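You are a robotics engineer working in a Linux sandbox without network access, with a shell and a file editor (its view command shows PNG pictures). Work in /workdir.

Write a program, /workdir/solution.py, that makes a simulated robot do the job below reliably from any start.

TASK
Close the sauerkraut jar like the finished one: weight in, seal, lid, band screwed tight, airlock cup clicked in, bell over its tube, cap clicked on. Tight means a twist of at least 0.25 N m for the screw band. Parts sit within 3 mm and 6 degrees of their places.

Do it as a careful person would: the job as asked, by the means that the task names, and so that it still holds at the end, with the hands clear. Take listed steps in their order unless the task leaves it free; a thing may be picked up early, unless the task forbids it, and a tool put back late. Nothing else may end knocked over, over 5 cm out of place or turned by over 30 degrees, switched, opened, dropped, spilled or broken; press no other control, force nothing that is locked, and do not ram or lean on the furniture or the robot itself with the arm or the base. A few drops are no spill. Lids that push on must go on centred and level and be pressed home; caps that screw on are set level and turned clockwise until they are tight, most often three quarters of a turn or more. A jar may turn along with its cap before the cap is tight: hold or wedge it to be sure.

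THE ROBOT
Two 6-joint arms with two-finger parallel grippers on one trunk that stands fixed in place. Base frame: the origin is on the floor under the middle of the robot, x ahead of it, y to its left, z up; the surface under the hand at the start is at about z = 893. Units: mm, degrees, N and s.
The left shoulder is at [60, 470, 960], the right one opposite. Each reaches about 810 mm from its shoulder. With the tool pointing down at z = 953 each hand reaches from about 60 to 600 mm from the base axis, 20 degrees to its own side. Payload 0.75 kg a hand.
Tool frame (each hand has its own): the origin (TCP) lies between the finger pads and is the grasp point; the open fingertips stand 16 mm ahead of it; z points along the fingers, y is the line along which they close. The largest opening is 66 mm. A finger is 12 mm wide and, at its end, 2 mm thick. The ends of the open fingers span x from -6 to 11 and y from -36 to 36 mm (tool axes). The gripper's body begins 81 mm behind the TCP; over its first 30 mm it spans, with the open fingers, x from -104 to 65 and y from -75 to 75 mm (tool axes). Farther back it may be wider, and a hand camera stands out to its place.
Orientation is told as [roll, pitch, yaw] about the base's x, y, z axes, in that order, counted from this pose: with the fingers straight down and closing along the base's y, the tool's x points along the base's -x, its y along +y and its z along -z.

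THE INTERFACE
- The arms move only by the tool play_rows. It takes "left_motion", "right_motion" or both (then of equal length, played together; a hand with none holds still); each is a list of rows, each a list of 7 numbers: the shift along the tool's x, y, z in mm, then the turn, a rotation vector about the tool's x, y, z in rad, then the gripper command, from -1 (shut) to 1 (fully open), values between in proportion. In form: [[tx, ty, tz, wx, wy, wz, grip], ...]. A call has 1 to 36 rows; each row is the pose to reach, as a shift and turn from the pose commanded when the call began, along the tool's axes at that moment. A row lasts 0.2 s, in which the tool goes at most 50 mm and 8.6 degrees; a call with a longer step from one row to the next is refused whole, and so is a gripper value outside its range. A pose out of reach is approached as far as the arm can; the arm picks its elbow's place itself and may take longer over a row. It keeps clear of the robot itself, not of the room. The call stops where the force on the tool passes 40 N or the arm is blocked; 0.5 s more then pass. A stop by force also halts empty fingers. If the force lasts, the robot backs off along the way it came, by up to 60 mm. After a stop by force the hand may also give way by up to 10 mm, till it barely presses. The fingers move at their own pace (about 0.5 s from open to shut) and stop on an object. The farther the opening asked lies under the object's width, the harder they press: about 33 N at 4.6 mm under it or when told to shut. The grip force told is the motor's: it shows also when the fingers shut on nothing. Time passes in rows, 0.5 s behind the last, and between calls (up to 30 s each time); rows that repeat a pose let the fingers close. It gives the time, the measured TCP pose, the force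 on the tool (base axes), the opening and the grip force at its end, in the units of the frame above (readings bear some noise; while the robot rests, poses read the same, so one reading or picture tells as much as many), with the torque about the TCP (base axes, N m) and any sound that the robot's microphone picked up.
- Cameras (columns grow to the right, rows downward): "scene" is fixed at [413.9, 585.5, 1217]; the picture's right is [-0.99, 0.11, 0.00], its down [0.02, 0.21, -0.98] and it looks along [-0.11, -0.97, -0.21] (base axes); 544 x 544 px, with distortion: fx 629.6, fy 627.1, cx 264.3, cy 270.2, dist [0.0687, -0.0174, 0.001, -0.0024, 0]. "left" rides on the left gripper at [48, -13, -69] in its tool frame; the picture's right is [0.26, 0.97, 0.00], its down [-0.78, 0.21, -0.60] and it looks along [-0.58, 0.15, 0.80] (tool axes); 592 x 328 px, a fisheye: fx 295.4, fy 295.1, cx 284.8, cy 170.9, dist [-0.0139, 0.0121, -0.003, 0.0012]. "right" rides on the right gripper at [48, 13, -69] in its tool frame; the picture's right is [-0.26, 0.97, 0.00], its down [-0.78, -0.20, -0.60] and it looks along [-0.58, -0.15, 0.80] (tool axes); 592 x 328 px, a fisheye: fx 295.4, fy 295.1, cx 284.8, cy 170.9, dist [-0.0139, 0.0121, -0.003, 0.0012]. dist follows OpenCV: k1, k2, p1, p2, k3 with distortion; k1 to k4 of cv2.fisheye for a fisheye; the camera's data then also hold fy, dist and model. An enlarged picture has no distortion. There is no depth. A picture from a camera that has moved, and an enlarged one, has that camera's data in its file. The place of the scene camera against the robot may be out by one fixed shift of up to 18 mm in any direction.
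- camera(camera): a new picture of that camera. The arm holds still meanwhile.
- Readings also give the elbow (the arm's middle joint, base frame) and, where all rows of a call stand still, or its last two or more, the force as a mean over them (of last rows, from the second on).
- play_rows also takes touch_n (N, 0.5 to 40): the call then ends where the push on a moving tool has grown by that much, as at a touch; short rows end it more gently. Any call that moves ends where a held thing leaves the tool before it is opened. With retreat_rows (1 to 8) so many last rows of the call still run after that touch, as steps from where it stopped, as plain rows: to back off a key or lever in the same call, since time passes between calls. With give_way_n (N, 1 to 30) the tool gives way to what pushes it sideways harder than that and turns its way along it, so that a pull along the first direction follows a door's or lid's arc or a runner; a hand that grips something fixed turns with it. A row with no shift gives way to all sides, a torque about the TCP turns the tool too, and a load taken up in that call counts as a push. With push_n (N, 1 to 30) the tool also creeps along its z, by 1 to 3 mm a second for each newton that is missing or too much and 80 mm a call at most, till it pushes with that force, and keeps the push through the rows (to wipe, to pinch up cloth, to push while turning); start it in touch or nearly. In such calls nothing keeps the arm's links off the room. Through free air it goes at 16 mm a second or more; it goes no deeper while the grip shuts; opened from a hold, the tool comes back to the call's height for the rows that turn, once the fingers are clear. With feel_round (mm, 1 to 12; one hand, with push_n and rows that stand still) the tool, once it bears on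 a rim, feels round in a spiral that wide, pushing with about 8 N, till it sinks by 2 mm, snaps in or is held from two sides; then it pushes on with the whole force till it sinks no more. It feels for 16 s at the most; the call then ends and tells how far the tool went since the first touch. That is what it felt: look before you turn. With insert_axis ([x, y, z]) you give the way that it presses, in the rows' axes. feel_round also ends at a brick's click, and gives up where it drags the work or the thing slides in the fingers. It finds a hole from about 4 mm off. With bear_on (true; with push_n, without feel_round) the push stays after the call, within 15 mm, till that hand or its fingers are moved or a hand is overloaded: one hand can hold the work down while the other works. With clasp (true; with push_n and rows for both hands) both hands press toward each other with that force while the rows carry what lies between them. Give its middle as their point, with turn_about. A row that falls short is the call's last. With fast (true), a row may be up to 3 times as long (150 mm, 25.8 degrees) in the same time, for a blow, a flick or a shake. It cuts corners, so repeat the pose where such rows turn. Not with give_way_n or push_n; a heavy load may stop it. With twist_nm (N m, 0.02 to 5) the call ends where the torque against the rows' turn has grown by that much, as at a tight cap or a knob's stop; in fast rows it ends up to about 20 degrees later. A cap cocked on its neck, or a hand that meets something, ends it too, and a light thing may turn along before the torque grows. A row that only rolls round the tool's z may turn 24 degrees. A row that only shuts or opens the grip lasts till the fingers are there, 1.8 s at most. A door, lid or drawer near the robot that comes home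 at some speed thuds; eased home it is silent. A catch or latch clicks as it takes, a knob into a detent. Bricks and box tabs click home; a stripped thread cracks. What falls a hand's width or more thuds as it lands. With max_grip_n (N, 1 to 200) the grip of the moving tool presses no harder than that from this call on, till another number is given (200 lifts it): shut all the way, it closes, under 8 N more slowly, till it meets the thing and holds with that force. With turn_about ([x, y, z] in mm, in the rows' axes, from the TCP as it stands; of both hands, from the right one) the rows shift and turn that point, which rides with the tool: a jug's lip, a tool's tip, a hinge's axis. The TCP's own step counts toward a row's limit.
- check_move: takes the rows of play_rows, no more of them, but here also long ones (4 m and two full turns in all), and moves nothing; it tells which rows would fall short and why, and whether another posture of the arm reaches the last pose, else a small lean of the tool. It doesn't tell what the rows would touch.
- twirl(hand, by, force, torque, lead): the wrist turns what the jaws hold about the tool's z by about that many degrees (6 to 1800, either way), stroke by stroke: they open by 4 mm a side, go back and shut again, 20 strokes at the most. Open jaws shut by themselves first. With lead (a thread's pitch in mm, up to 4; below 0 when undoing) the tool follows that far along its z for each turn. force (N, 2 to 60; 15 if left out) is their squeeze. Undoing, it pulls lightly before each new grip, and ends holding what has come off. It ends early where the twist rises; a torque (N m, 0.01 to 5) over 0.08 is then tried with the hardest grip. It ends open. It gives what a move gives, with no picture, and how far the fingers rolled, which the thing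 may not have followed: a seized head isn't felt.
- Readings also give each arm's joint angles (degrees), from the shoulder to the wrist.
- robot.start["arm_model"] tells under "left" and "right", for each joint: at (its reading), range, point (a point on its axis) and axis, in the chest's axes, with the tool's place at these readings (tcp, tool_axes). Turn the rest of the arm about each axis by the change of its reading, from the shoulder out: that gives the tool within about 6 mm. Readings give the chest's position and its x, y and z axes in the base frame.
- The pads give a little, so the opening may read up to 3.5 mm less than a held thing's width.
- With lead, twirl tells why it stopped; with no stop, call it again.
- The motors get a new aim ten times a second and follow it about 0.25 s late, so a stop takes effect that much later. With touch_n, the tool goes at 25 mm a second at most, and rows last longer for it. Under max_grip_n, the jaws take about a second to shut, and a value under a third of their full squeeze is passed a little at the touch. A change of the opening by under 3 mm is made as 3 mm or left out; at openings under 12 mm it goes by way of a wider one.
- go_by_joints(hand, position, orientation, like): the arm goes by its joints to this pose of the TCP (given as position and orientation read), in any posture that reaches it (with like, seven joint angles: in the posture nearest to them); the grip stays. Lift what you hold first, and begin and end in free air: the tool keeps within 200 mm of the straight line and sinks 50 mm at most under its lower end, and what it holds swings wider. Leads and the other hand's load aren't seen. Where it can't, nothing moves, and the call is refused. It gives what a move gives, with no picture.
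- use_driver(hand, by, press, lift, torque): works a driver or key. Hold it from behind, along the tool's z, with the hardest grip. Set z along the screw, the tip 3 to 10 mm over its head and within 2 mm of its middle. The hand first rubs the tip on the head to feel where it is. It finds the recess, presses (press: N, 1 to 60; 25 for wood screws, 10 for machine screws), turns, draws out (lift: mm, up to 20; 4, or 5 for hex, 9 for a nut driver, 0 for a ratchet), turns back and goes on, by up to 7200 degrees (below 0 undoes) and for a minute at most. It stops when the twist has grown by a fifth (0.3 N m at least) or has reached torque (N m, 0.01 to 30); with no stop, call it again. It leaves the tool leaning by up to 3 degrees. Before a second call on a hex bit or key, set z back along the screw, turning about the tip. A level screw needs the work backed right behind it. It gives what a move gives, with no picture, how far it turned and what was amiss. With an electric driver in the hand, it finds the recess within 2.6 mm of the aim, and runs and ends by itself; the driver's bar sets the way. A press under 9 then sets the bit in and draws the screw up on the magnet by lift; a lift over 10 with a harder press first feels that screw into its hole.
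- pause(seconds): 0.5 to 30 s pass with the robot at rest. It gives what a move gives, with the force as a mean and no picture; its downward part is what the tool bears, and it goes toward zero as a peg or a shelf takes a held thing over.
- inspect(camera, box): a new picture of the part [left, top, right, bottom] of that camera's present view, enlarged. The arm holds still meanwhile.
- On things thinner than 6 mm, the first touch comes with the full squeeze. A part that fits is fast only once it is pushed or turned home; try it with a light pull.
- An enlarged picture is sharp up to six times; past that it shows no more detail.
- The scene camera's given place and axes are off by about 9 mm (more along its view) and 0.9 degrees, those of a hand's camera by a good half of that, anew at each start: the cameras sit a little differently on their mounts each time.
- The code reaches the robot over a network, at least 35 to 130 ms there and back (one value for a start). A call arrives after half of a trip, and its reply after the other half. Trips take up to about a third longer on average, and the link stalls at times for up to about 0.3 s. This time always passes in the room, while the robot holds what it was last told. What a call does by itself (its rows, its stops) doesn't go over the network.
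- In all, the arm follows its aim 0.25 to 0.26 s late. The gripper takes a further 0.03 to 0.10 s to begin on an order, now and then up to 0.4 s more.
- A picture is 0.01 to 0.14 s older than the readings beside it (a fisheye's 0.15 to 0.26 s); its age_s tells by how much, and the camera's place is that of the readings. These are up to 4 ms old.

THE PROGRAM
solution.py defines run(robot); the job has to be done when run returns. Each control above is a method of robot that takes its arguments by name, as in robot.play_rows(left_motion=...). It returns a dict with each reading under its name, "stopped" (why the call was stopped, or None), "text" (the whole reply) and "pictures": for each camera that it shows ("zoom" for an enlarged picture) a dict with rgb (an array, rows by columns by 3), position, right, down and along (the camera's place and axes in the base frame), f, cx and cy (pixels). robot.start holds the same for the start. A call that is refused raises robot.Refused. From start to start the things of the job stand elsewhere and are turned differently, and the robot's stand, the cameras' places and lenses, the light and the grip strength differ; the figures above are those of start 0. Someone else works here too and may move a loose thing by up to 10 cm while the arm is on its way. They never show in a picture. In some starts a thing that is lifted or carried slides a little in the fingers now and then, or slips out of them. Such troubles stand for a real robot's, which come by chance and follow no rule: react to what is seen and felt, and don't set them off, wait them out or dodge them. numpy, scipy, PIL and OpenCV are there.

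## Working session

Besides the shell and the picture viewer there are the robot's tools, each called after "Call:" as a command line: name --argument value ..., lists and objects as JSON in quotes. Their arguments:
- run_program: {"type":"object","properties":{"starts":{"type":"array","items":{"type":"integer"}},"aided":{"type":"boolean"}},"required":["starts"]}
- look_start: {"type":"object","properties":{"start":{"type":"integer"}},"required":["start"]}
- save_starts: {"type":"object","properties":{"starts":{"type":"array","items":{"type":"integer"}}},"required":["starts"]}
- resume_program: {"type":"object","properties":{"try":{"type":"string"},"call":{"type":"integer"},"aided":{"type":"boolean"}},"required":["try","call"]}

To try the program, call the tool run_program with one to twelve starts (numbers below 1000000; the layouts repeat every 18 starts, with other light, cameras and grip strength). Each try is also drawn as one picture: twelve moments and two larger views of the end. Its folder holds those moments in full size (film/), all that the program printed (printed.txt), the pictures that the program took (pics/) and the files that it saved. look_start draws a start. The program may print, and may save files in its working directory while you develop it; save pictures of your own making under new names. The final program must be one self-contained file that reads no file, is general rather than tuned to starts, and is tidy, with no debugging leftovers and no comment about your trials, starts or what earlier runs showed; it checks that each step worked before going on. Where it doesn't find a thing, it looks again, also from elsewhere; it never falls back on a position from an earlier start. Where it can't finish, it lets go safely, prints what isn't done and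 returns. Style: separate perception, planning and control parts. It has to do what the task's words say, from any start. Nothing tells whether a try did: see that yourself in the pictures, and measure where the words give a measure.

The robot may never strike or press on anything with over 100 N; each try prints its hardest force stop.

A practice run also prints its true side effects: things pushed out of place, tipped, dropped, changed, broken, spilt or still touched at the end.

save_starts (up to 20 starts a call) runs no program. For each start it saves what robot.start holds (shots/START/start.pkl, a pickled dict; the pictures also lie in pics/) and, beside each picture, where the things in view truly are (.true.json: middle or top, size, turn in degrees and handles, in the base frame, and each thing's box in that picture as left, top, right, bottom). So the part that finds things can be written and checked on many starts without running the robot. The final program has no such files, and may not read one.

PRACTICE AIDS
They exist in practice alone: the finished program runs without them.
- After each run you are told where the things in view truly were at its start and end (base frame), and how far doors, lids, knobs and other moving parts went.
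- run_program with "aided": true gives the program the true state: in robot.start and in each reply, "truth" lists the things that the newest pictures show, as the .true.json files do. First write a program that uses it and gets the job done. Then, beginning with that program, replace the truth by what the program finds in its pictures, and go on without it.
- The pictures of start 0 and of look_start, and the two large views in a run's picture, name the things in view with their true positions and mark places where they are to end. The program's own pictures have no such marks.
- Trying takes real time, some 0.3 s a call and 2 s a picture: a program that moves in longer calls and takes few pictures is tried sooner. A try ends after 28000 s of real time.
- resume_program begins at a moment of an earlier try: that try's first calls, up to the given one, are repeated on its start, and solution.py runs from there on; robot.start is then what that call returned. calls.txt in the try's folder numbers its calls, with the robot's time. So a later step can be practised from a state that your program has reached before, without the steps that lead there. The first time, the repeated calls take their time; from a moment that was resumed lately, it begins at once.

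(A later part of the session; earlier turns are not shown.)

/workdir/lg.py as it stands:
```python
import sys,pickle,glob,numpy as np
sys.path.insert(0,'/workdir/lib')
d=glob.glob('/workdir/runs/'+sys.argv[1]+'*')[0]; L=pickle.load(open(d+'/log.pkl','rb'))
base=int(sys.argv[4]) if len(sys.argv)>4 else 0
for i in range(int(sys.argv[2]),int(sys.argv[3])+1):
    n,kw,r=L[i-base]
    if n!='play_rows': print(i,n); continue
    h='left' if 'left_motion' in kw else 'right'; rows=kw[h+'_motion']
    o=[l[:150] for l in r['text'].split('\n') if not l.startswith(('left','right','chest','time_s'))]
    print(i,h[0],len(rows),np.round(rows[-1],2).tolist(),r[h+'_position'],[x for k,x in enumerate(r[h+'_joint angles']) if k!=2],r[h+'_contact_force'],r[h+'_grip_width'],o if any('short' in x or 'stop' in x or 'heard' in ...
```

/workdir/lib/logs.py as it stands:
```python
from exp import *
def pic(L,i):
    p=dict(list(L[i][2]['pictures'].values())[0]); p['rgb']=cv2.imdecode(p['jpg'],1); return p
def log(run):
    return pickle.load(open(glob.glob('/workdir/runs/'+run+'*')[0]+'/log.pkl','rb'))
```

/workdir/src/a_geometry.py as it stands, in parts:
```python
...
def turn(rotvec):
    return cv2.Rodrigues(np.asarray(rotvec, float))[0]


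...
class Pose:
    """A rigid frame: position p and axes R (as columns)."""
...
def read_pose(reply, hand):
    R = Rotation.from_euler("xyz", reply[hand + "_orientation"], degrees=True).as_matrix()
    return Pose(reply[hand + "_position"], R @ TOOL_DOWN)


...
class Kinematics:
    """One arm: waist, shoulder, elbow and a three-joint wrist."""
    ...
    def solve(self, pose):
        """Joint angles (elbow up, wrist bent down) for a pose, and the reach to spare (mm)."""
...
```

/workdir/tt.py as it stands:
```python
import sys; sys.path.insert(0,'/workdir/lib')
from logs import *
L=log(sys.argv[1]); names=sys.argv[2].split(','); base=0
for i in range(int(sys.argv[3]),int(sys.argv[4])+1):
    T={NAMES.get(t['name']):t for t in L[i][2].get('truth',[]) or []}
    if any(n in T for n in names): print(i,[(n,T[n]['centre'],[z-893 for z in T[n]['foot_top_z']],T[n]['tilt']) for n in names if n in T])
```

```bash
cd /workdir; python3 dg.py 040 | uniq | cut -c1-150
```

```text
===== 040_start20
[57] mount right [-8.35 -0.76 9.07] 0.67
[194] staging lid 70.88 [] right 60.0 [434.1 -30.42 918.22]
[294] screwing 35.41 left [-30.29 2.92 -0.02] 90.0 14.0
[460] load cap [0.27 0.05 -0.73] turned 9.63 sup 0.58 0.67 148 w 39.3
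[461] PRINT cap clicked on: the cap did not go straight down
[497] UNDONE []
[497] TIME 759.8 525.3 wall 859.55 cpu 88.41 table 891.96
weight [-1 1] z [90 116] tilt 0 | seal [0 0] z [118 127] tilt 0 | lid [0 0] z [122 144] tilt 0 | band [0 0] z [113 132] tilt 0 | cup [0 0] z [130 195]
===== 040_start22
[171] aim lid [-1.99 0.16 -1.42] tilt 1.24 sup 0.06 0.04 192 [0.66 0.92 1.02]
[172] aim lid [29.55 8.88 23.34] tilt 1.03 sup 0.29 0.24 67 [1.48 1.44 1.05]
[173] PRINT lid on: the lid is not where it was
[253] screwing 31.79 left [-22.15 8.35 0.07] 90.0 14.0
[308] PRINT cup clicked in: there is no way to take the cup
[310] UNDONE ['cup clicked in', 'bell over the tube', 'cap clicked on']
[310] TIME 490.1 510.7 wall 606.83 cpu 71.16 table 893.08
weight [0 -2] z [90 116] tilt 0 | seal [0 0] z [118 127] tilt 0 | lid [1 0] z [122 144] tilt 0 | band [0 0] z [113 132] tilt 0
===== 040_start24
[99] load weight [1.69 0.84 5.85] turned 4.64 sup 0.89 0.91 137 w 13.3
[201] staging band 54.65 [] left 58.0 [364.98 -43.35 921.18]
[220] grip 5.78 61.2 27.1
[223] PRINT band screwed tight: the fingers did not get hold of the band
[223] staging band 66.52 [] left 60.0 [364.71 -43.21 920.62]
[241] EVENT play_rows [] stopped in row 3 (left hand): the force on the tool passed its limit at 40 N (the readings are from after the stop); 
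[242] PRINT band screwed tight: the left arm was stopped in row 3 (left hand): the force on the tool passed its limit at 40 N (the readings are from a
[261] PRINT band screwed tight: the band did not go straight down
[280] PRINT band screwed tight: the band did not go straight down
[298] load band [-2.5 0.38 2.39] turned 19.48 sup 0.66 0.79 232 w 61.2
[299] PRINT band screwed tight: the band did not go straight down
[307] PRINT band screwed tight: the band can't be brought to the jar in this grip
[311] aim band [-8.87 5.11 0.04] tilt 0.17 sup 0.89 0.92 275 [0.12 0.06 0.13]
[337] load band [0.15 -0.07 -0.11] turned 7.58 sup 0.74 0.81 228 w 60.9
[338] PRINT band screwed tight: the band did not go straight down
[351] load band [1.18 0.07 2.78] turned 2.26 sup 0.81 0.89 214 w 60.5
[368] seat band [-3.6 -3.73 3.99] 0.33 0.88 0.91 230
[370] aim jar [-4.66 -4.71 0.57] tilt 1.1 sup 0.89 0.83 244 [0.05 0.06 0.2]
[371] screwing 33.23 right [-41.01 -7.06 -0.04] 90.0 14.0
[374] PRINT band screwed tight: the left arm was off its course
[375] UNDONE ['band screwed tight', 'cup clicked in', 'bell over the tube', 'cap clicked on']
[375] TIME 595.9 578.7 wall 622.49 cpu 73.19 table 892.43
weight [0 0] z [90 116] tilt 0 | seal [0 0] z [118 128] tilt 0 | lid [0 0] z [123 145] tilt 0 | band [0 0] z [119 138] tilt 0
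===== 040_start25
[243] screwing 35.33 left [-28.16 17.83 -0.16] 90.0 14.0
[310] aim cup [8.51 0.85 1.45] tilt 0.7 sup 0.46 0.55 160 [0.11 0.07 0.34]
[312] aim cup [-0.52 0.16 3.04] tilt 0.88 sup 0.35 0.46 186 [0.09 0.08 0.27]
[313] aim cup [10.36 29.51 0.55] tilt 1.31 sup 0.52 0.64 83 [0.24 0.16 0.63]
[313] PRINT cup clicked in: the cup has been moved
[318] aim cup [1.43 2.33 -0.15] tilt 2.42 sup 0.41 0.47 176 [0.12 0.08 0.3]
[319] aim cup [1.59 2.47 -0.27] tilt 3.2 sup 0.44 0.49 103 [0.24 0.18 0.6]
[328] PRINT cup clicked in: the fingers did not get hold of the cup
[331] aim cup [-0.89 2.53 -0.52] tilt 1.96 sup 0.42 0.46 156 [0.12 0.09 0.4]
[332] aim cup [14.07 32.03 0.77] tilt 2.36 sup 0.72 0.6 69 [0.29 0.23 0.75]
[332] PRINT cup clicked in: the cup has been moved
[345] PRINT cup clicked in: the fingers did not get hold of the cup
[358] PRINT cup clicked in: the fingers did not get hold of the cup
[372] PRINT cup clicked in: the fingers did not get hold of the cup
[377] aim cup [-1.18 1.84 -4.04] tilt 1.49 sup 0.79 0.65 228 [0.09 0.05 0.24]
[386] PRINT cup clicked in: the fingers did not get hold of the cup
[403] PRINT cup clicked in: the fingers did not get hold of the cup
[404] UNDONE ['cup clicked in', 'bell over the tube', 'cap clicked on']
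[404] TIME 642.3 480.9 wall 692.26 cpu 81.62 table 891.45
weight [0 -1] z [90 116] tilt 0 | seal [0 0] z [118 127] tilt 0 | lid [0 1] z [122 144] tilt 0 | band [0 0] z [113 132] tilt 0
===== 040_start29
[249] PRINT band screwed tight: the band did not go straight down
[269] seat band [2. -2.36 8.35] 0.1 0.86 0.89 229
[269] screwing 29.91 left [-31.22 11.08 0.1] 90.0 14.0
[273] aim jar [2.51 0.85 5.76] tilt 0.97 sup 0.6 0.35 182 [0.24 0.09 0.2]
[299] aim jar [5.63 0.11 0.45] tilt 0.22 sup 0.63 0.67 177 [0.07 0.13 0.23]
[327] staging cup 41.13 [] left 28.58 [409.36 230.06 917.48]
[368] aim jar [4.23 2.71 -0.16] tilt 0.16 sup 0.67 0.57 154 [0.08 0.12 0.22]
[424] grip 2.83 20.3 9.7
[508] UNDONE []
[508] TIME 789.6 500.0 wall 831.9 cpu 88.29 table 891.93
weight [1 1] z [90 116] tilt 0 | seal [0 0] z [118 127] tilt 0 | lid [0 1] z [122 144] tilt 0 | band [0 0] z [113 132] tilt 0 | cup [0 1] z [130 195] 
===== 040_start35
[258] screwing 35.81 right [-43.23 -109.47 0.11] 90.0 14.0
[364] staging bell 63.45 [] right 60.0 [363.91 -159.8 924.51]
[478] UNDONE []
[478] TIME 753.1 788.6 wall 820.58 cpu 82.11 table 893.28
weight [0 0] z [90 116] tilt 0 | seal [-1 0] z [118 127] tilt 0 | lid [0 -1] z [122 144] tilt 0 | band [0 0] z [113 132] tilt 0 | cup [0 -1] z [130 19
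```

```bash
cd /workdir; sed -n '/^\[2[0-9][0-9]\]\|^\[3[0-9][0-9]\]/p' runs/040_start24/out.txt | grep -v "aim jar\|TIME\|ERR\|TRUE\|PRINT" | tr -s ' ' | cut -c1-110 | head -60; python3 lg.py 040_start24 208 243 | cut -c1-200; python3 tt.py 040_start24 band 208 243 | awk 'NR%3==0'
```

```text
[201] seat lid [-0.07 -0.03 -0.23] 0.32 0.94 0.92 160
[201] CHECKPOINT 4 201
[201] staging band 54.65 [] left 58.0 [364.98 -43.35 921.18]
[205] aim band [2.63 0.33 1.13] tilt 0.2 sup 0.65 0.8 179 [0.24 0.19 0.07]
[207] aim band [ 0.24 -0.14 0.21] tilt 0.14 sup 0.58 0.76 203 [0.15 0.12 0.06]
[220] grip 5.78 61.2 27.1
[223] staging band 66.52 [] left 60.0 [364.71 -43.21 920.62]
[226] aim band [ 1.54 -1.31 0.2 ] tilt 0.15 sup 0.62 0.79 177 [0.23 0.18 0.08]
[228] aim band [ 1.18 -0.83 -0.3 ] tilt 0.05 sup 0.78 0.88 172 [0.15 0.09 0.06]
[238] grip 0.41 61.2 27.4
[240] load band [0.68 0.4 0.17] turned 0.15 sup 0.6 0.75 145 w 61.2
[241] EVENT play_rows [] stopped in row 3 (left hand): the force on the tool passed its limit at 40 N (the rea
[246] load band [-0.75 0.05 0.35] turned 3.43 sup 0.72 0.85 145 w 61.2
[254] lined up band [-8.56 3.45 -1.04]
[255] load band [-0.03 0.02 -0.01] turned 0.08 sup 0.73 0.84 147 w 61.2
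[260] load band [-0.44 0.08 0.56] turned 3.87 sup 0.73 0.86 146 w 61.2
[260] lowered band 120.0 [-6.48 2.1 7.56] 6.4
[265] load band [-0.04 0.01 0.04] turned 0.31 sup 0.78 0.88 153 w 61.2
[273] lined up band [-5.47 2.71 -5.63]
[274] load band [-0.01 -0.02 0. ] turned 0.01 sup 0.82 0.9 155 w 61.2
[279] load band [-0.06 0.02 0.06] turned 0.46 sup 0.8 0.89 154 w 61.2
[279] lowered band 120.0 [-3.35 1.59 7.59] 4.72
[284] load band [-0.04 -0.01 0.04] turned 0.31 sup 0.81 0.9 153 w 61.2
[292] lined up band [-5.27 2.98 -5.37]
[293] load band [ 0. -0.01 0.01] turned 0.02 sup 0.8 0.89 154 w 61.2
[298] load band [-2.5 0.38 2.39] turned 19.48 sup 0.66 0.79 232 w 61.2
[298] lowered band 120.0 [1.35 0.51 2.93] 22.73
[301] load band [-0.08 -0. 0.03] turned 0.4 sup 0.79 0.84 238 w 61.2
[307] grasp band 7.75 right 24.0
[311] aim band [-8.87 5.11 0.04] tilt 0.17 sup 0.89 0.92 275 [0.12 0.06 0.13]
[313] aim band [-0.06 0.15 0.18] tilt 0.2 sup 0.92 0.94 317 [0.09 0.05 0.09]
[319] grip 0.5 60.9 26.8
[321] load band [-0.34 -0.06 -0.32] turned 0.23 sup 0.7 0.82 244 w 60.9
[325] load band [0.02 0.04 0.02] turned 0.08 sup 0.77 0.85 246 w 60.9
[333] lined up band [-0.81 -0.26 0.28]
[334] load band [ 0. -0. -0.] turned 0.04 sup 0.72 0.82 246 w 60.9
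[337] load band [ 0.15 -0.07 -0.11] turned 7.58 sup 0.74 0.81 228 w 60.9
[337] lowered band 120.0 [0.51 0.63 2.53] 7.65
[342] load band [ 0.02 -0.01 0.01] turned 0.14 sup 0.79 0.86 225 w 60.9
[350] lined up band [-0.37 0.26 0.5 ]
[351] load band [1.18 0.07 2.78] turned 2.26 sup 0.81 0.89 214 w 60.5
[357] lined up band [ 0.43 0.24 -0.82]
[358] load band [-0.01 -0.01 -0.01] turned 0.02 sup 0.79 0.88 218 w 60.5
[363] load band [-0.58 -0.02 0.02] turned 4.39 sup 0.71 0.79 228 w 60.5
[363] lowered band 120.0 [ 0.22 -1.22 2.02] 4.72
[368] seat band [-3.6 -3.73 3.99] 0.33 0.88 0.91 230
[371] seat band [-0.08 -0.01 5.23] 0.43 0.88 0.88 312
[371] screwing 33.23 right [-41.01 -7.06 -0.04] 90.0 14.0
[375] UNDONE ['band screwed tight', 'cup clicked in', 'bell over the tube', 'cap clicked on']
208 l 2 [0.0, 0.0, 0.0, 0.0, 0.0, 0.0, 1.0] [647.3, 6.4, 925.7] [38.5, 56.6, 41.2, -2.3, 25.2, 1.9] [-14.2, 11.1, 0.1] 66.0 
209 l 4 [-1.79, 0.7, -1.45, 0.0, 0.01, 0.0, 1.0] [647.3, 6.5, 928.4] [38.5, 56.7, 40.4, -2.1, 26.3, 1.7] [-2.7, 3.1, 1.4] 66.0 
210 l 4 [2.15, -0.08, 0.37, 0.0, 0.01, 0.0, 1.0] [646.9, 6.8, 927.6] [38.5, 56.7, 40.4, -1.6, 26.5, 1.2] [-3.4, 2.5, 1.0] 66.0 
211 l 4 [0.36, -0.01, 0.02, 0.0, 0.0, 0.0, 1.0] [645.9, 7.7, 923.8] [38.5, 56.7, 40.9, -1.6, 26.4, 1.2] [6.9, -6.2, 1.4] 66.0 
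212 l 4 [-1.2, -0.02, -0.27, 0.0, -0.01, -0.0, 1.0] [646.3, 8.0, 923.7] [38.4, 56.7, 40.9, -1.4, 26.4, 0.7] [-9.5, 8.2, -0.6] 66.0 
213 l 4 [-0.02, 0.05, 0.15, 0.0, -0.0, 0.0, 1.0] [646.9, 7.8, 924.4] [38.4, 56.7, 40.8, -1.5, 26.1, 0.8] [-2.4, 1.7, 0.7] 66.0 
214 l 8 [-3.01, -0.08, 21.7, -0.01, -0.01, 0.0, 1.0] [663.2, -3.7, 916.1] [38.5, 66.9, 22.7, -2.8, 33.4, 1.9] [-0.5, -0.5, 1.6] 66.0 
215 l 4 [-3.3, -0.89, -1.88, 0.01, -0.0, -0.0, 1.0] [661.5, -5.3, 912.4] [38.5, 67.1, 23.0, -1.6, 33.1, 1.0] [10.0, -8.5, 0.8] 66.0 
216 l 4 [0.06, 0.2, -0.04, -0.0, -0.0, 0.0, 1.0] [661.3, -5.2, 910.3] [38.5, 67.0, 23.4, -1.5, 32.9, 0.9] [11.6, -10.3, -0.8] 66.0 
217 l 4 [-0.01, 0.06, 0.02, 0.0, 0.0, 0.0, 1.0] [661.0, -5.0, 912.4] [38.5, 67.1, 22.7, -1.4, 33.7, 0.9] [2.7, -2.6, -0.5] 66.0 
218 l 4 [-4.44, 0.06, -2.29, -0.0, -0.0, -0.0, 1.0] [662.8, -4.7, 918.0] [38.5, 67.5, 21.2, -2.1, 34.4, 1.6] [8.6, -6.9, 0.2] 66.0 
219 l 4 [1.13, -0.15, 0.62, -0.0, 0.0, -0.0, 1.0] [662.5, -4.3, 913.4] [38.5, 67.4, 22.1, -2.2, 33.9, 1.6] [10.8, -8.7, -0.3] 66.0 
220 l 2 [0.0, 0.0, 0.0, 0.0, 0.0, 0.0, -1.0] [662.4, -4.6, 918.1] [38.5, 67.5, 21.0, -1.9, 34.7, 1.6] [4.9, -4.0, 1.4] 61.2 
221 l 2 [0.0, 0.0, 0.0, 0.0, 0.0, 0.0, 1.0] [662.3, -4.4, 914.2] [38.5, 67.3, 22.0, -2.1, 33.9, 1.6] [12.2, -8.1, -0.5] 66.0 
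222 l 10 [11.25, -0.19, -47.07, 0.01, 0.0, -0.0, 1.0] [624.8, 22.7, 923.5] [38.6, 49.0, 55.6, -1.9, 19.8, 1.5] [6.5, -5.0, -3.2] 66.0 
223 l 2 [0.0, 0.0, 0.0, 0.0, 0.0, 0.0, 1.0] [624.8, 22.7, 923.9] [38.6, 48.9, 55.6, -1.9, 19.8, 1.5] [8.1, -6.5, -2.0] 66.0 
224 l 2 [0.0, 0.0, 0.0, 0.0, 0.0, 0.0, 1.0] [625.0, 22.5, 925.2] [38.5, 48.8, 55.6, -1.9, 19.8, 1.5] [7.0, -5.8, -2.0] 66.0 
225 l 4 [-8.36, -1.97, -3.99, 0.0, -0.06, 0.01, 1.0] [626.0, 21.0, 933.4] [38.6, 47.8, 58.1, -1.7, 15.0, 1.1] [7.0, -5.2, -3.9] 66.0 
226 inspect
227 l 6 [-5.45, 0.27, 27.53, -0.0, 0.0, -0.0, 1.0] [646.0, 4.0, 940.6] [38.6, 54.5, 44.3, -1.4, 20.9, 0.8] [-7.8, 5.8, 0.3] 66.0 
228 inspect
229 l 2 [0.0, 0.0, 0.0, 0.0, 0.0, 0.0, 1.0] [646.0, 4.0, 940.5] [38.6, 54.5, 44.3, -1.4, 20.9, 0.7] [-7.3, 5.1, 0.4] 66.0 
230 l 4 [10.31, 0.61, 5.0, 0.0, 0.02, 0.0, 1.0] [645.8, 4.5, 930.4] [38.6, 55.2, 44.5, -1.6, 20.7, 0.7] [-8.6, 7.5, 0.5] 66.0 
231 l 4 [1.2, 0.31, 0.1, -0.0, -0.02, 0.01, 1.0] [645.8, 4.4, 926.8] [38.6, 55.2, 45.6, -1.5, 19.1, 0.5] [-6.8, 5.7, 0.4] 66.0 
232 l 4 [-0.3, 0.15, -0.43, -0.0, 0.0, 0.0, 1.0] [646.8, 5.6, 926.3] [38.6, 55.2, 45.5, -3.1, 19.2, 2.0] [-6.2, 5.1, 0.0] 66.0 
233 l 4 [0.28, -0.33, 0.3, 0.0, 0.0, -0.01, 1.0] [646.4, 5.3, 926.4] [38.6, 55.3, 45.3, -2.6, 19.5, 1.7] [-13.7, 10.2, -1.1] 66.0 
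234 l 4 [-0.22, -0.01, -0.16, 0.0, 0.0, -0.0, 1.0] [646.0, 4.8, 927.1] [38.6, 55.3, 45.0, -1.9, 20.0, 1.4] [-13.7, 11.6, -0.2] 66.0 
235 l 8 [-3.07, 0.73, 22.52, -0.01, 0.01, -0.0, 1.0] [663.5, -6.7, 916.5] [38.6, 65.5, 26.6, -2.5, 28.7, 1.8] [-13.3, 10.4, -0.3] 66.0 
236 l 4 [-3.29, -0.2, -2.18, 0.0, 0.0, -0.0, 1.0] [663.8, -6.6, 922.6] [38.6, 65.7, 25.2, -2.5, 30.1, 1.7] [-11.4, 8.3, 0.2] 66.0 
237 l 4 [3.45, -0.03, 0.97, 0.0, 0.01, -0.0, 1.0] [662.9, -6.4, 918.8] [38.6, 65.5, 26.0, -2.2, 29.7, 1.5] [7.0, -6.0, 1.2] 66.0 
238 l 2 [0.0, 0.0, 0.0, 0.0, 0.0, 0.0, -1.0] [663.1, -6.2, 918.7] [38.5, 65.6, 25.8, -1.9, 29.8, 1.2] [-8.9, 7.8, 0.2] 61.2 
239 l 6 [-18.19, 0.95, -9.75, -0.0, -0.01, 0.0, -1.0] [664.7, -7.0, 941.5] [38.5, 67.4, 17.9, -1.7, 35.7, 0.8] [-9.8, 7.5, 1.2] 61.2 
240 inspect
241 l 25 [116.79, -218.18, -196.27, -0.09, 0.02, -0.07, -1.0] [659.1, -1.6, 921.2] [38.4, 65.3, 24.3, -1.5, 34.8, 0.6] [6.1, -6.4, 1.1] 61.2 ['stops so far: 1, the hardest at 40 N', 'stopped in row 3 
242 l 2 [0.0, 0.0, 0.0, 0.0, 0.0, 0.0, -1.0] [659.1, -1.7, 921.2] [38.4, 65.3, 24.1, -1.4, 34.8, 0.6] [-2.6, 1.8, 0.1] 61.2 ['stops so far: 1, the hardest at 40 N']
243 l 21 [-64.85, -234.67, -229.27, 0.06, -0.09, 0.02, -1.0] [389.5, -96.6, 1092.2] [66.3, 28.1, 63.2, -38.3, 37.0, 44.3] [3.8, -8.9, 0.3] 61.2 ['stops so far: 1, the hardest at 40 N']
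210 [('band', [671.0, -5.0, 902.0], [0.0, 19.0], 0)]
213 [('band', [671.0, -5.0, 902.0], [0.0, 19.0], 0)]
216 [('band', [672.0, -4.0, 902.0], [0.0, 19.0], 0)]
219 [('band', [672.0, -4.0, 902.0], [0.0, 19.0], 0)]
222 [('band', [673.0, -6.0, 902.0], [0.0, 19.0], 0)]
225 [('band', [673.0, -6.0, 902.0], [0.0, 19.0], 0)]
228 [('band', [673.0, -6.0, 902.0], [0.0, 19.0], 0)]
231 [('band', [673.0, -6.0, 902.0], [0.0, 19.0], 0)]
234 [('band', [673.0, -6.0, 902.0], [0.0, 19.0], 0)]
237 [('band', [673.0, -6.0, 902.0], [0.0, 19.0], 0)]
240 [('band', [674.0, -7.0, 925.0], [22.0, 42.0], 0)]
243 [('band', [399.0, -98.0, 1074.0], [169.0, 194.0], 4)]
```

```bash
cd /workdir; cat > t.py <<'EOT'
import sys; sys.path.insert(0,'lib')
from logs import *
L=log('040_start24'); k=Kinematics(L[0][2],'left'); cmd=read_pose(L[0][2],'left')
for i,(n,kw,r) in enumerate(L[:244]):
    if n=='play_rows' and 'left_motion' in kw:
        P=[cmd@Pose(x[:3],turn(x[3:6])) for x in kw['left_motion']]
        if i in (214,218,235,239,241):
            print(i,'from',np.round(k.solve(cmd)[0],1),'reads',np.round(k.solve(read_pose(r,'left'))[0],1))
            for p in P[:7]: a,s=k.solve(p); print('   ',np.round(p.p,1),np.round(a,1),round(s,1))
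        cmd=P[-1]
        if r['stopped']: print(r['text'][:900]); cmd=read_pose(r,'left')
print(np.degrees(k.slopes),k.range)
EOT
python3 t.py | cut -c1-200 | tail -48
```

```text
    [656.8  -3.5 928.1] [38.6 60.  36.2 -1.8 23.4  1.6] 14.3
    [660.2  -5.8 926.4] [38.6 62.  32.4 -1.9 25.2  1.6] 10.3
    [663.5  -8.1 924.6] [38.6 64.5 27.8 -1.9 27.4  1.6] 6.3
    [663.5  -8.1 924.6] [38.6 64.5 27.8 -1.9 27.4  1.6] 6.3
    [663.5  -8.1 924.6] [38.6 64.5 27.8 -1.9 27.4  1.6] 6.3
239 from [38.6 64.1 27.7 -1.3 28.4  1.1] reads [38.5 67.5 17.8 -1.6 35.8  0.8]
    [663.4  -7.8 947. ] [38.5 63.2 26.4 -1.2 29.3  0.9] 5.3
    [663.4  -7.7 953.7] [38.5 63.3 25.1 -1.2 30.6  1.1] 4.4
    [663.5  -7.2 945.1] [38.5 64.6 23.5 -1.4 32.   1.1] 3.5
    [663.5  -7.2 945.1] [38.5 64.6 23.5 -1.4 32.   1.1] 3.5
    [663.5  -7.2 945.1] [38.5 64.6 23.5 -1.4 32.   1.1] 3.5
    [663.3  -7.3 949. ] [38.5 64.2 23.7 -1.3 32.   1. ] 3.6
241 from [38.5 64.2 23.7 -1.3 32.   1. ] reads [38.4 65.3 24.2 -1.4 34.9  0.5]
    [658.6  -3.9 989.1] [38.5 60.1 24.5 -0.9 34.3  0.4] 4.1
    [ 652.3    1.6 1016.2] [38.5 56.1 27.3 -1.1 35.6  0.6] 5.9
    [ 644.6    7.9 1042.6] [38.5 52.  30.  -1.1 36.9  0.6] 8.1
    [ 635.7   15.1 1068.2] [38.5 48.  32.7 -1.1 38.2  0.7] 10.6
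    [ 625.7   23.2 1093.1] [38.5 43.9 35.5 -1.1 39.5  0.7] 13.5
    [ 614.6   32.2 1117.1] [38.5 39.9 38.2 -1.2 40.9  0.7] 16.7
    [ 587.9   15.6 1112.9] [41.9 37.5 42.2 -6.3 41.3  7.1] 22.0
time_s: 364.9
left_position: [659.1, -1.6, 921.2]
left_orientation: [1.7, -55.7, -39.5]
left_contact_force: [6.1, -6.4, 1.1]
left_wrist_torque: [0.11, 0.13, 0.01]
left_grip_width: 61.2
left_finger_force: 27.3
left_joint angles: [38.4, 65.3, 0.0, 24.3, -1.5, 34.8, 0.6]
left_elbow: [293.0, 284.9, 1030.8]
right_position: [222.8, -401.1, 1161.4]
right_orientation: [1.4, -1.3, 20.6]
right_contact_force: [-0.9, 0.6, 0.6]
right_wrist_torque: [-0.01, 0.02, 0.01]
right_grip_width: 65.6
right_finger_force: 0.0
right_joint angles: [21.4, -31.4, 0.0, 99.1, 1.4, 111.0, 1.3]
right_elbow: [-37.8, -509.0, 1247.1]
left joints allow a turn about the tool's z of: [170.0, -170.0]
chest position: [0.1, -0.2, 960.0]
chest axes: [[1.0, 0.0, 0.0], [0.0, 1.0, 0.0], [0.0, 0.0, 1.0]]
stops so far: 1, the hardest at 40 N
stopped in row 3 (left hand): the force on the tool passed its limit at 40 N (the readings are 
[78.77172451 90.00120578] [[-175.  175.]
 [-104.   70.]
 [   2.  178.]
 [-175.  175.]
 [-105.  126.]
 [-175.  175.]]
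```

```bash
cd /workdir; ls; wc -l src/*; cat src/a_geometry*
```

```text
build.py
dev.sh
dg.py
dimfit.py
dims.json
ed.py
err.pkl
fits.pkl
g.py
lg.py
lib
mont.py
pics
runs
shots
slides.py
solution.py
src
src_ctx3
src_ctx5
src_ctx6
start0
t.py
t_blob.py
t_cup.py
t_dim.py
t_find.py
t_map.py
t_plan.py
tab.py
timing.py
tt.py
v
   312 src/a_geometry.py
    93 src/b_models.py
   683 src/c_perception.py
   505 src/d_planning.py
   194 src/e_control.py
   532 src/f_task.py
  2319 total
import contextlib
import functools
import itertools

import cv2
import numpy as np
from scipy import ndimage
from scipy.linalg import block_diag
from scipy.spatial import ConvexHull
from scipy.spatial.transform import Rotation

UP = np.array([0.0, 0.0, 1.0])
TOOL_DOWN = np.diag([-1.0, 1.0, -1.0])


# ================================================================ geometry

def unit(v):
    v = np.asarray(v, float)
    return v / np.maximum(np.linalg.norm(v, axis=-1, keepdims=True), 1e-12)


def turn(rotvec):
    return cv2.Rodrigues(np.asarray(rotvec, float))[0]


def turn_of(matrix):
    return Rotation.from_matrix(matrix).as_rotvec()


def spin(axis, degrees):
    return turn(np.asarray(axis, float) * np.radians(degrees))


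def angle_between(a, b):
    return float(np.degrees(np.arccos(np.clip(unit(a) @ unit(b), -1, 1))))


def shortest_turn(a, b):
    """The rotation that takes direction a to direction b."""
    return spin(unit(np.cross(a, b)), angle_between(a, b))


def across(axis):
    """Two unit vectors square to an axis."""
    u = unit(np.cross(axis, np.eye(3)[np.argmin(np.abs(axis))]))
    return u, np.cross(axis, u)


def level(heading):
    """The level direction with this heading (degrees from the base's x)."""
    return np.array([np.cos(np.radians(heading)), np.sin(np.radians(heading)), 0.0])


def heading_of(v):
    return float(np.degrees(np.arctan2(v[1], v[0])))


def tool_axes(heading, lean, roll=0.0):
    """Axes of a tool that leans from the vertical toward a heading and is rolled about itself."""
    return spin(UP, heading) @ spin((0, -1, 0), lean) @ TOOL_DOWN @ spin(UP, roll)


class Pose:
    """A rigid frame: position p and axes R (as columns)."""

    def __init__(self, p=(0, 0, 0), R=np.eye(3)):
        self.p, self.R = np.array(p, float), np.array(R, float)

    def __matmul__(self, other):
        return Pose(self.p + self.R @ other.p, self.R @ other.R)

    def inverse(self):
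        return Pose(-self.R.T @ self.p, self.R.T)

    def apply(self, points):
        return np.asarray(points, float) @ self.R.T + self.p

    def local(self, points):
        return (np.asarray(points, float) - self.p) @ self.R

    def shifted(self, shift):
        return Pose(self.p + shift, self.R)

    def turned(self, R, about):
        return Pose(about + R @ (self.p - about), R @ self.R)

    def toward(self, other, share):
        return Pose(self.p + share * (other.p - self.p), self.R @ turn(share * turn_of(self.R.T @ other.R)))

    def gap(self, other):
        """Distance (mm) and angle (degrees) to another pose."""
        cosine = (np.sum(self.R * other.R) - 1) / 2
        return float(np.linalg.norm(other.p - self.p)), float(np.degrees(np.arccos(np.clip(cosine, -1, 1))))


def read_pose(reply, hand):
    R = Rotation.from_euler("xyz", reply[hand + "_orientation"], degrees=True).as_matrix()
    return Pose(reply[hand + "_position"], R @ TOOL_DOWN)


def camera_pose(picture):
    axes = np.array([picture["right"], picture["down"], picture["along"]], float).T
    return Pose(picture["position"], Rotation.from_matrix(axes).as_matrix())


class Kinematics:
    """One arm: waist, shoulder, elbow and a three-joint wrist."""

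    def __init__(self, start, hand):
        model = start["arm_model"][hand]
        chest = Pose(start["chest position"], np.array(start["chest axes"]).T)
        self.joints = [i for i, (low, high) in enumerate(model["range"]) if high > low]
        self.range = np.array(model["range"])[self.joints]
        self.points = chest.apply(np.array(model["point"])[self.joints])
        self.axes = unit(np.array(model["axis"])[self.joints] @ chest.R.T)
        self.tool = read_pose(start, hand)
        self.points, self.axes, self.tool = self.chain(-np.array(model["at"])[self.joints])
        self.shoulder = self.points[1]
        self.wrist = self.tool.local(self.points[4])
        self.ahead = unit(np.cross(self.axes[1], UP))
        self.aside = np.cross(self.axes[0], self.ahead)
        upper, fore = self.points[2] - self.points[1], self.points[4] - self.points[2]
        self.lengths = np.linalg.norm(upper), np.linalg.norm(fore)
        self.slopes = np.arctan2(upper[2], upper @ self.ahead), np.arctan2(fore[2], fore @ self.ahead)
        self.wrist_axes = np.array([np.cross(self.axes[4], self.axes[3]), self.axes[4], self.axes[3]])
        self.span = sum(self.lengths)

    def chain(self, angles):
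        """The joints' points and axes and the tool's pose at these angles."""
        frame, points, axes = Pose(), [], []
        for point, axis, angle in zip(self.points, self.axes, angles):
            points.append(frame.apply(point))
            axes.append(frame.R @ axis)
            R = spin(axis, angle)
            frame = frame @ Pose(point - R @ point, R)
        return np.array(points), np.array(axes), frame @ self.tool

    def pose(self, angles):
        return self.chain(angles)[2]

    def rates(self, angles, point):
        """Shift (mm) of a point of the tool and turn (degrees) of the tool per degree of each joint."""
        points, axes, tool = self.chain(angles)
        return np.r_[np.radians(np.cross(axes, tool.apply(point) - points)).T, axes.T]

    def solve(self, pose):
        """Joint angles (elbow up, wrist bent down) for a pose, and the reach to spare (mm)."""
        to_wrist = pose.apply(self.wrist) - self.shoulder
        l1, l2 = self.lengths
        distance = np.linalg.norm(to_wrist)
        d = min(max(distance, 100), self.span - 1e-3)
        waist = np.arctan2(self.aside @ to_wrist, self.ahead @ to_wrist)
        rise = np.arcsin(to_wrist[2] / distance)
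        shoulder = self.slopes[0] - rise - np.arccos((l1 * l1 + d * d - l2 * l2) / (2 * l1 * d))
        elbow = self.slopes[1] - rise + np.arccos((l2 * l2 + d * d - l1 * l1) / (2 * l2 * d)) - shoulder
        rest = (turn(self.axes[0] * waist) @ turn(self.axes[1] * (shoulder + elbow))).T @ pose.R @ self.tool.R.T
        m = self.wrist_axes @ rest @ self.wrist_axes.T
        wrist = [np.arctan2(m[1, 2], m[0, 2]), np.arccos(min(max(m[2, 2], -1), 1)),
                 np.arctan2(m[2, 1], -m[2, 0]) * np.sign(self.axes[5] @ self.axes[3])]
        return np.degrees([waist, shoulder, elbow, *wrist]), self.span - distance

    def ease(self, pose):
        """How far (mm or degrees) a pose is from the arm's limits; below zero it is out of reach."""
        angles, spare = self.solve(pose)
        return min(spare - 2.5, angles[4] - 12, np.min(angles - self.range[:, 0]) - 4, np.min(self.range[:, 1] - angles) - 4)


class Shape:
    """A body of revolution, given by its section: (radius, height) corners, anticlockwise."""

    def __init__(self, corners, colours, clear=False):
        self.corners = np.array(corners, float)
        self.colours = [colours] * len(corners) if isinstance(colours, str) else list(colours)
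        self.clear = clear
        self.ends = np.roll(self.corners, -1, axis=0)
        run = self.ends - self.corners
        self.normals = unit(np.c_[run[:, 1], -run[:, 0]])

    def raised(self, height):
        return Shape(self.corners + (0, height), self.colours, self.clear)

    def hits(self, origins, directions):
        """For rays in the body's frame: the distance to the surface (inf if missed) and the face met."""
        o, d = np.broadcast_arrays(origins, directions)
        a, b = self.normals.T
        c = np.sum(self.normals * self.corners, axis=1)
        e, g = c - b * o[:, 2:], -b * d[:, 2:]
        qa = a * a * np.sum(d[:, :2] ** 2, 1, keepdims=True) - g * g
        qb = a * a * np.sum(o[:, :2] * d[:, :2], 1, keepdims=True) - e * g
        qc = a * a * np.sum(o[:, :2] ** 2, 1, keepdims=True) - e * e
        square = np.where(np.abs(a) < 1e-9, 0.0, qb * qb - qa * qc)
        root = np.sqrt(np.maximum(square, 0))
        qa = np.where(np.abs(qa) < 1e-12, 1e-12, qa)
        low, high = np.minimum(self.corners, self.ends) - 1e-3, np.maximum(self.corners, self.ends) + 1e-3
        best = np.full(qa.shape, np.inf)
        for t in ((-qb - root) / qa, (-qb + root) / qa):
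            r = np.hypot(o[:, :1] + t * d[:, :1], o[:, 1:2] + t * d[:, 1:2])
            z = o[:, 2:] + t * d[:, 2:]
            met = ((square >= 0) & (t > 0) & (r >= low[:, 0]) & (r <= high[:, 0]) & (z >= low[:, 1])
                   & (z <= high[:, 1]) & (np.abs(a * r + b * z - c) < 1e-2))
            best = np.where(met, np.minimum(best, t), best)
        return best.min(1), best.argmin(1)

    def edges(self, eye, step):
        """Points on the rims and flanks that face an eye: place, tangent, outward way, face, is-contour."""
        found = []
        for i, (corner, end, normal) in enumerate(zip(self.corners, self.ends, self.normals)):
            before = self.normals[i - 1]
            if corner[0] > 0 and before @ normal < 0.97:
                phi = np.linspace(0, 2 * np.pi, max(12, int(2 * np.pi * corner[0] / step)), endpoint=False)
                points = revolve(corner, phi)
                facing = [np.sum(revolve(n, phi) * (eye - points), 1) > 0 for n in (before, normal)]
                convex = before[0] * normal[1] - before[1] * normal[0] > 0
                contour = (facing[0] != facing[1]) & convex
                seen = (facing[0] | facing[1] if convex else facing[0] & facing[1]) | self.clear
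                seen &= contour | (before @ normal < 0.82)
                face = np.where(facing[1], i, (i - 1) % len(self.corners))
                parts = (points, revolve((1, 0), phi + np.pi / 2), revolve(unit(before + normal), phi), face, contour)
                found.append([part[seen] for part in parts])
            length = np.linalg.norm(end - corner)
            if corner[0] + end[0] > 0 and (normal[0] > 0.1 or self.clear and normal[0] < -0.1) and length > step:
                cosine = (corner[0] - normal[1] * (eye[2] - corner[1]) / normal[0]) / np.hypot(*eye[:2])
                count = int(length / step)
                section = corner + ((np.arange(count) + 0.5) / count)[:, None] * (end - corner)
                for side in (-1, 1) if abs(cosine) < 1 else ():
                    phi = np.full(count, np.arctan2(eye[1], eye[0]) + side * np.arccos(cosine))
                    found.append([revolve(section.T, phi), revolve(unit(end - corner), phi), revolve(normal, phi),
                                  np.full(count, i), np.full(count, normal[0] > 0)])
        return [np.concatenate(part) for part in zip(*found)]

    def distance(self, points):
        """Distance of points (body frame) from the solid; zero inside."""
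        flat = np.c_[np.hypot(points[:, 0], points[:, 1]), points[:, 2]][:, None]
        run = self.ends - self.corners
        share = np.clip(np.sum((flat - self.corners) * run, 2) / np.sum(run * run, 1), 0, 1)
        gap = np.linalg.norm(flat - self.corners - share[..., None] * run, axis=2).min(1)
        spans = (self.corners[:, 1] > flat[..., 1]) != (self.ends[:, 1] > flat[..., 1])
        crossing = self.corners[:, 0] + (flat[..., 1] - self.corners[:, 1]) * run[:, 0] / (run[:, 1] + 1e-12)
        return np.where(np.sum(spans & (crossing > flat[..., 0]), 1) % 2 == 1, -gap, gap)


def revolve(corner, phi):
    return np.stack(np.broadcast_arrays(corner[0] * np.cos(phi), corner[0] * np.sin(phi), corner[1]), -1)


class Body:
    """Shapes on a common axis; base is the middle of the foot."""

    def __init__(self, shapes, base, axis=UP):
        self.shapes, self.base, self.axis = shapes, np.array(base, float), unit(axis)
        corners = np.concatenate([shape.corners for shape in shapes])
        self.radius, self.height, self.low = *corners.max(0), corners[:, 1].min()

    def frame(self):
        return Pose(self.base, np.array([*across(self.axis), self.axis]).T)

    def point(self, height):
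        return self.base + height * self.axis

    def middle(self):
        return self.point((self.low + self.height) / 2)

    def pivot(self):
        """The point of the axis, near the top, that pictures tell best."""
        return self.point(max(0.75 * self.height, self.height - 16))

    def placed(self, pivot, axis):
        return Body(self.shapes, pivot - (self.pivot() - self.base) @ self.axis * unit(axis), axis)

    def turned(self, R):
        return self.carried(Pose().turned(R, self.middle()))

    def opaque(self):
        return Body([Shape(shape.corners, shape.colours) for shape in self.shapes], self.base, self.axis)

    def tilt(self):
        return angle_between(self.axis, UP)

    def upper_part(self):
        return Body(self.shapes[-3:], self.base, self.axis)

    def lies(self):
        return abs(self.axis[2]) < 0.7

    def carried(self, pose):
        """The same body after the frame it is given in is placed at pose."""
        return Body(self.shapes, pose.apply(self.base), pose.R @ self.axis)

    def hull(self, count=12):
        """Points round the body's rims."""
        phi = np.linspace(0, 2 * np.pi, count, endpoint=False)
        return self.frame().apply(np.concatenate([revolve(c, phi) for s in self.shapes for c in s.corners]))

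    def distance(self, points):
        local = self.frame().local(points)
        return np.min([shape.distance(local) for shape in self.shapes], axis=0)

    def depth(self, origins, directions, clear=False):
        """How far rays go before an opaque part of the body stops them, or with clear, any part."""
        frame = self.frame()
        o, d = frame.local(origins), directions @ frame.R
        return np.min([np.full(len(d), np.inf)] + [s.hits(o, d)[0] for s in self.shapes if clear or not s.clear], axis=0)

    def colours_seen(self, eye, directions):
        """The colour that each ray meets; an opaque part shows through a clear one."""
        frame, colours, depths = self.frame(), [np.full(len(directions), "")], [np.full(len(directions), 1e9)]
        for shape in self.shapes:
            depth, face = shape.hits(frame.local(eye)[None], directions @ frame.R)
            colours.append(np.array(shape.colours)[face])
            depths.append(depth + 1e3 * shape.clear)
        return np.choose(np.argmin(depths, axis=0), colours)
```

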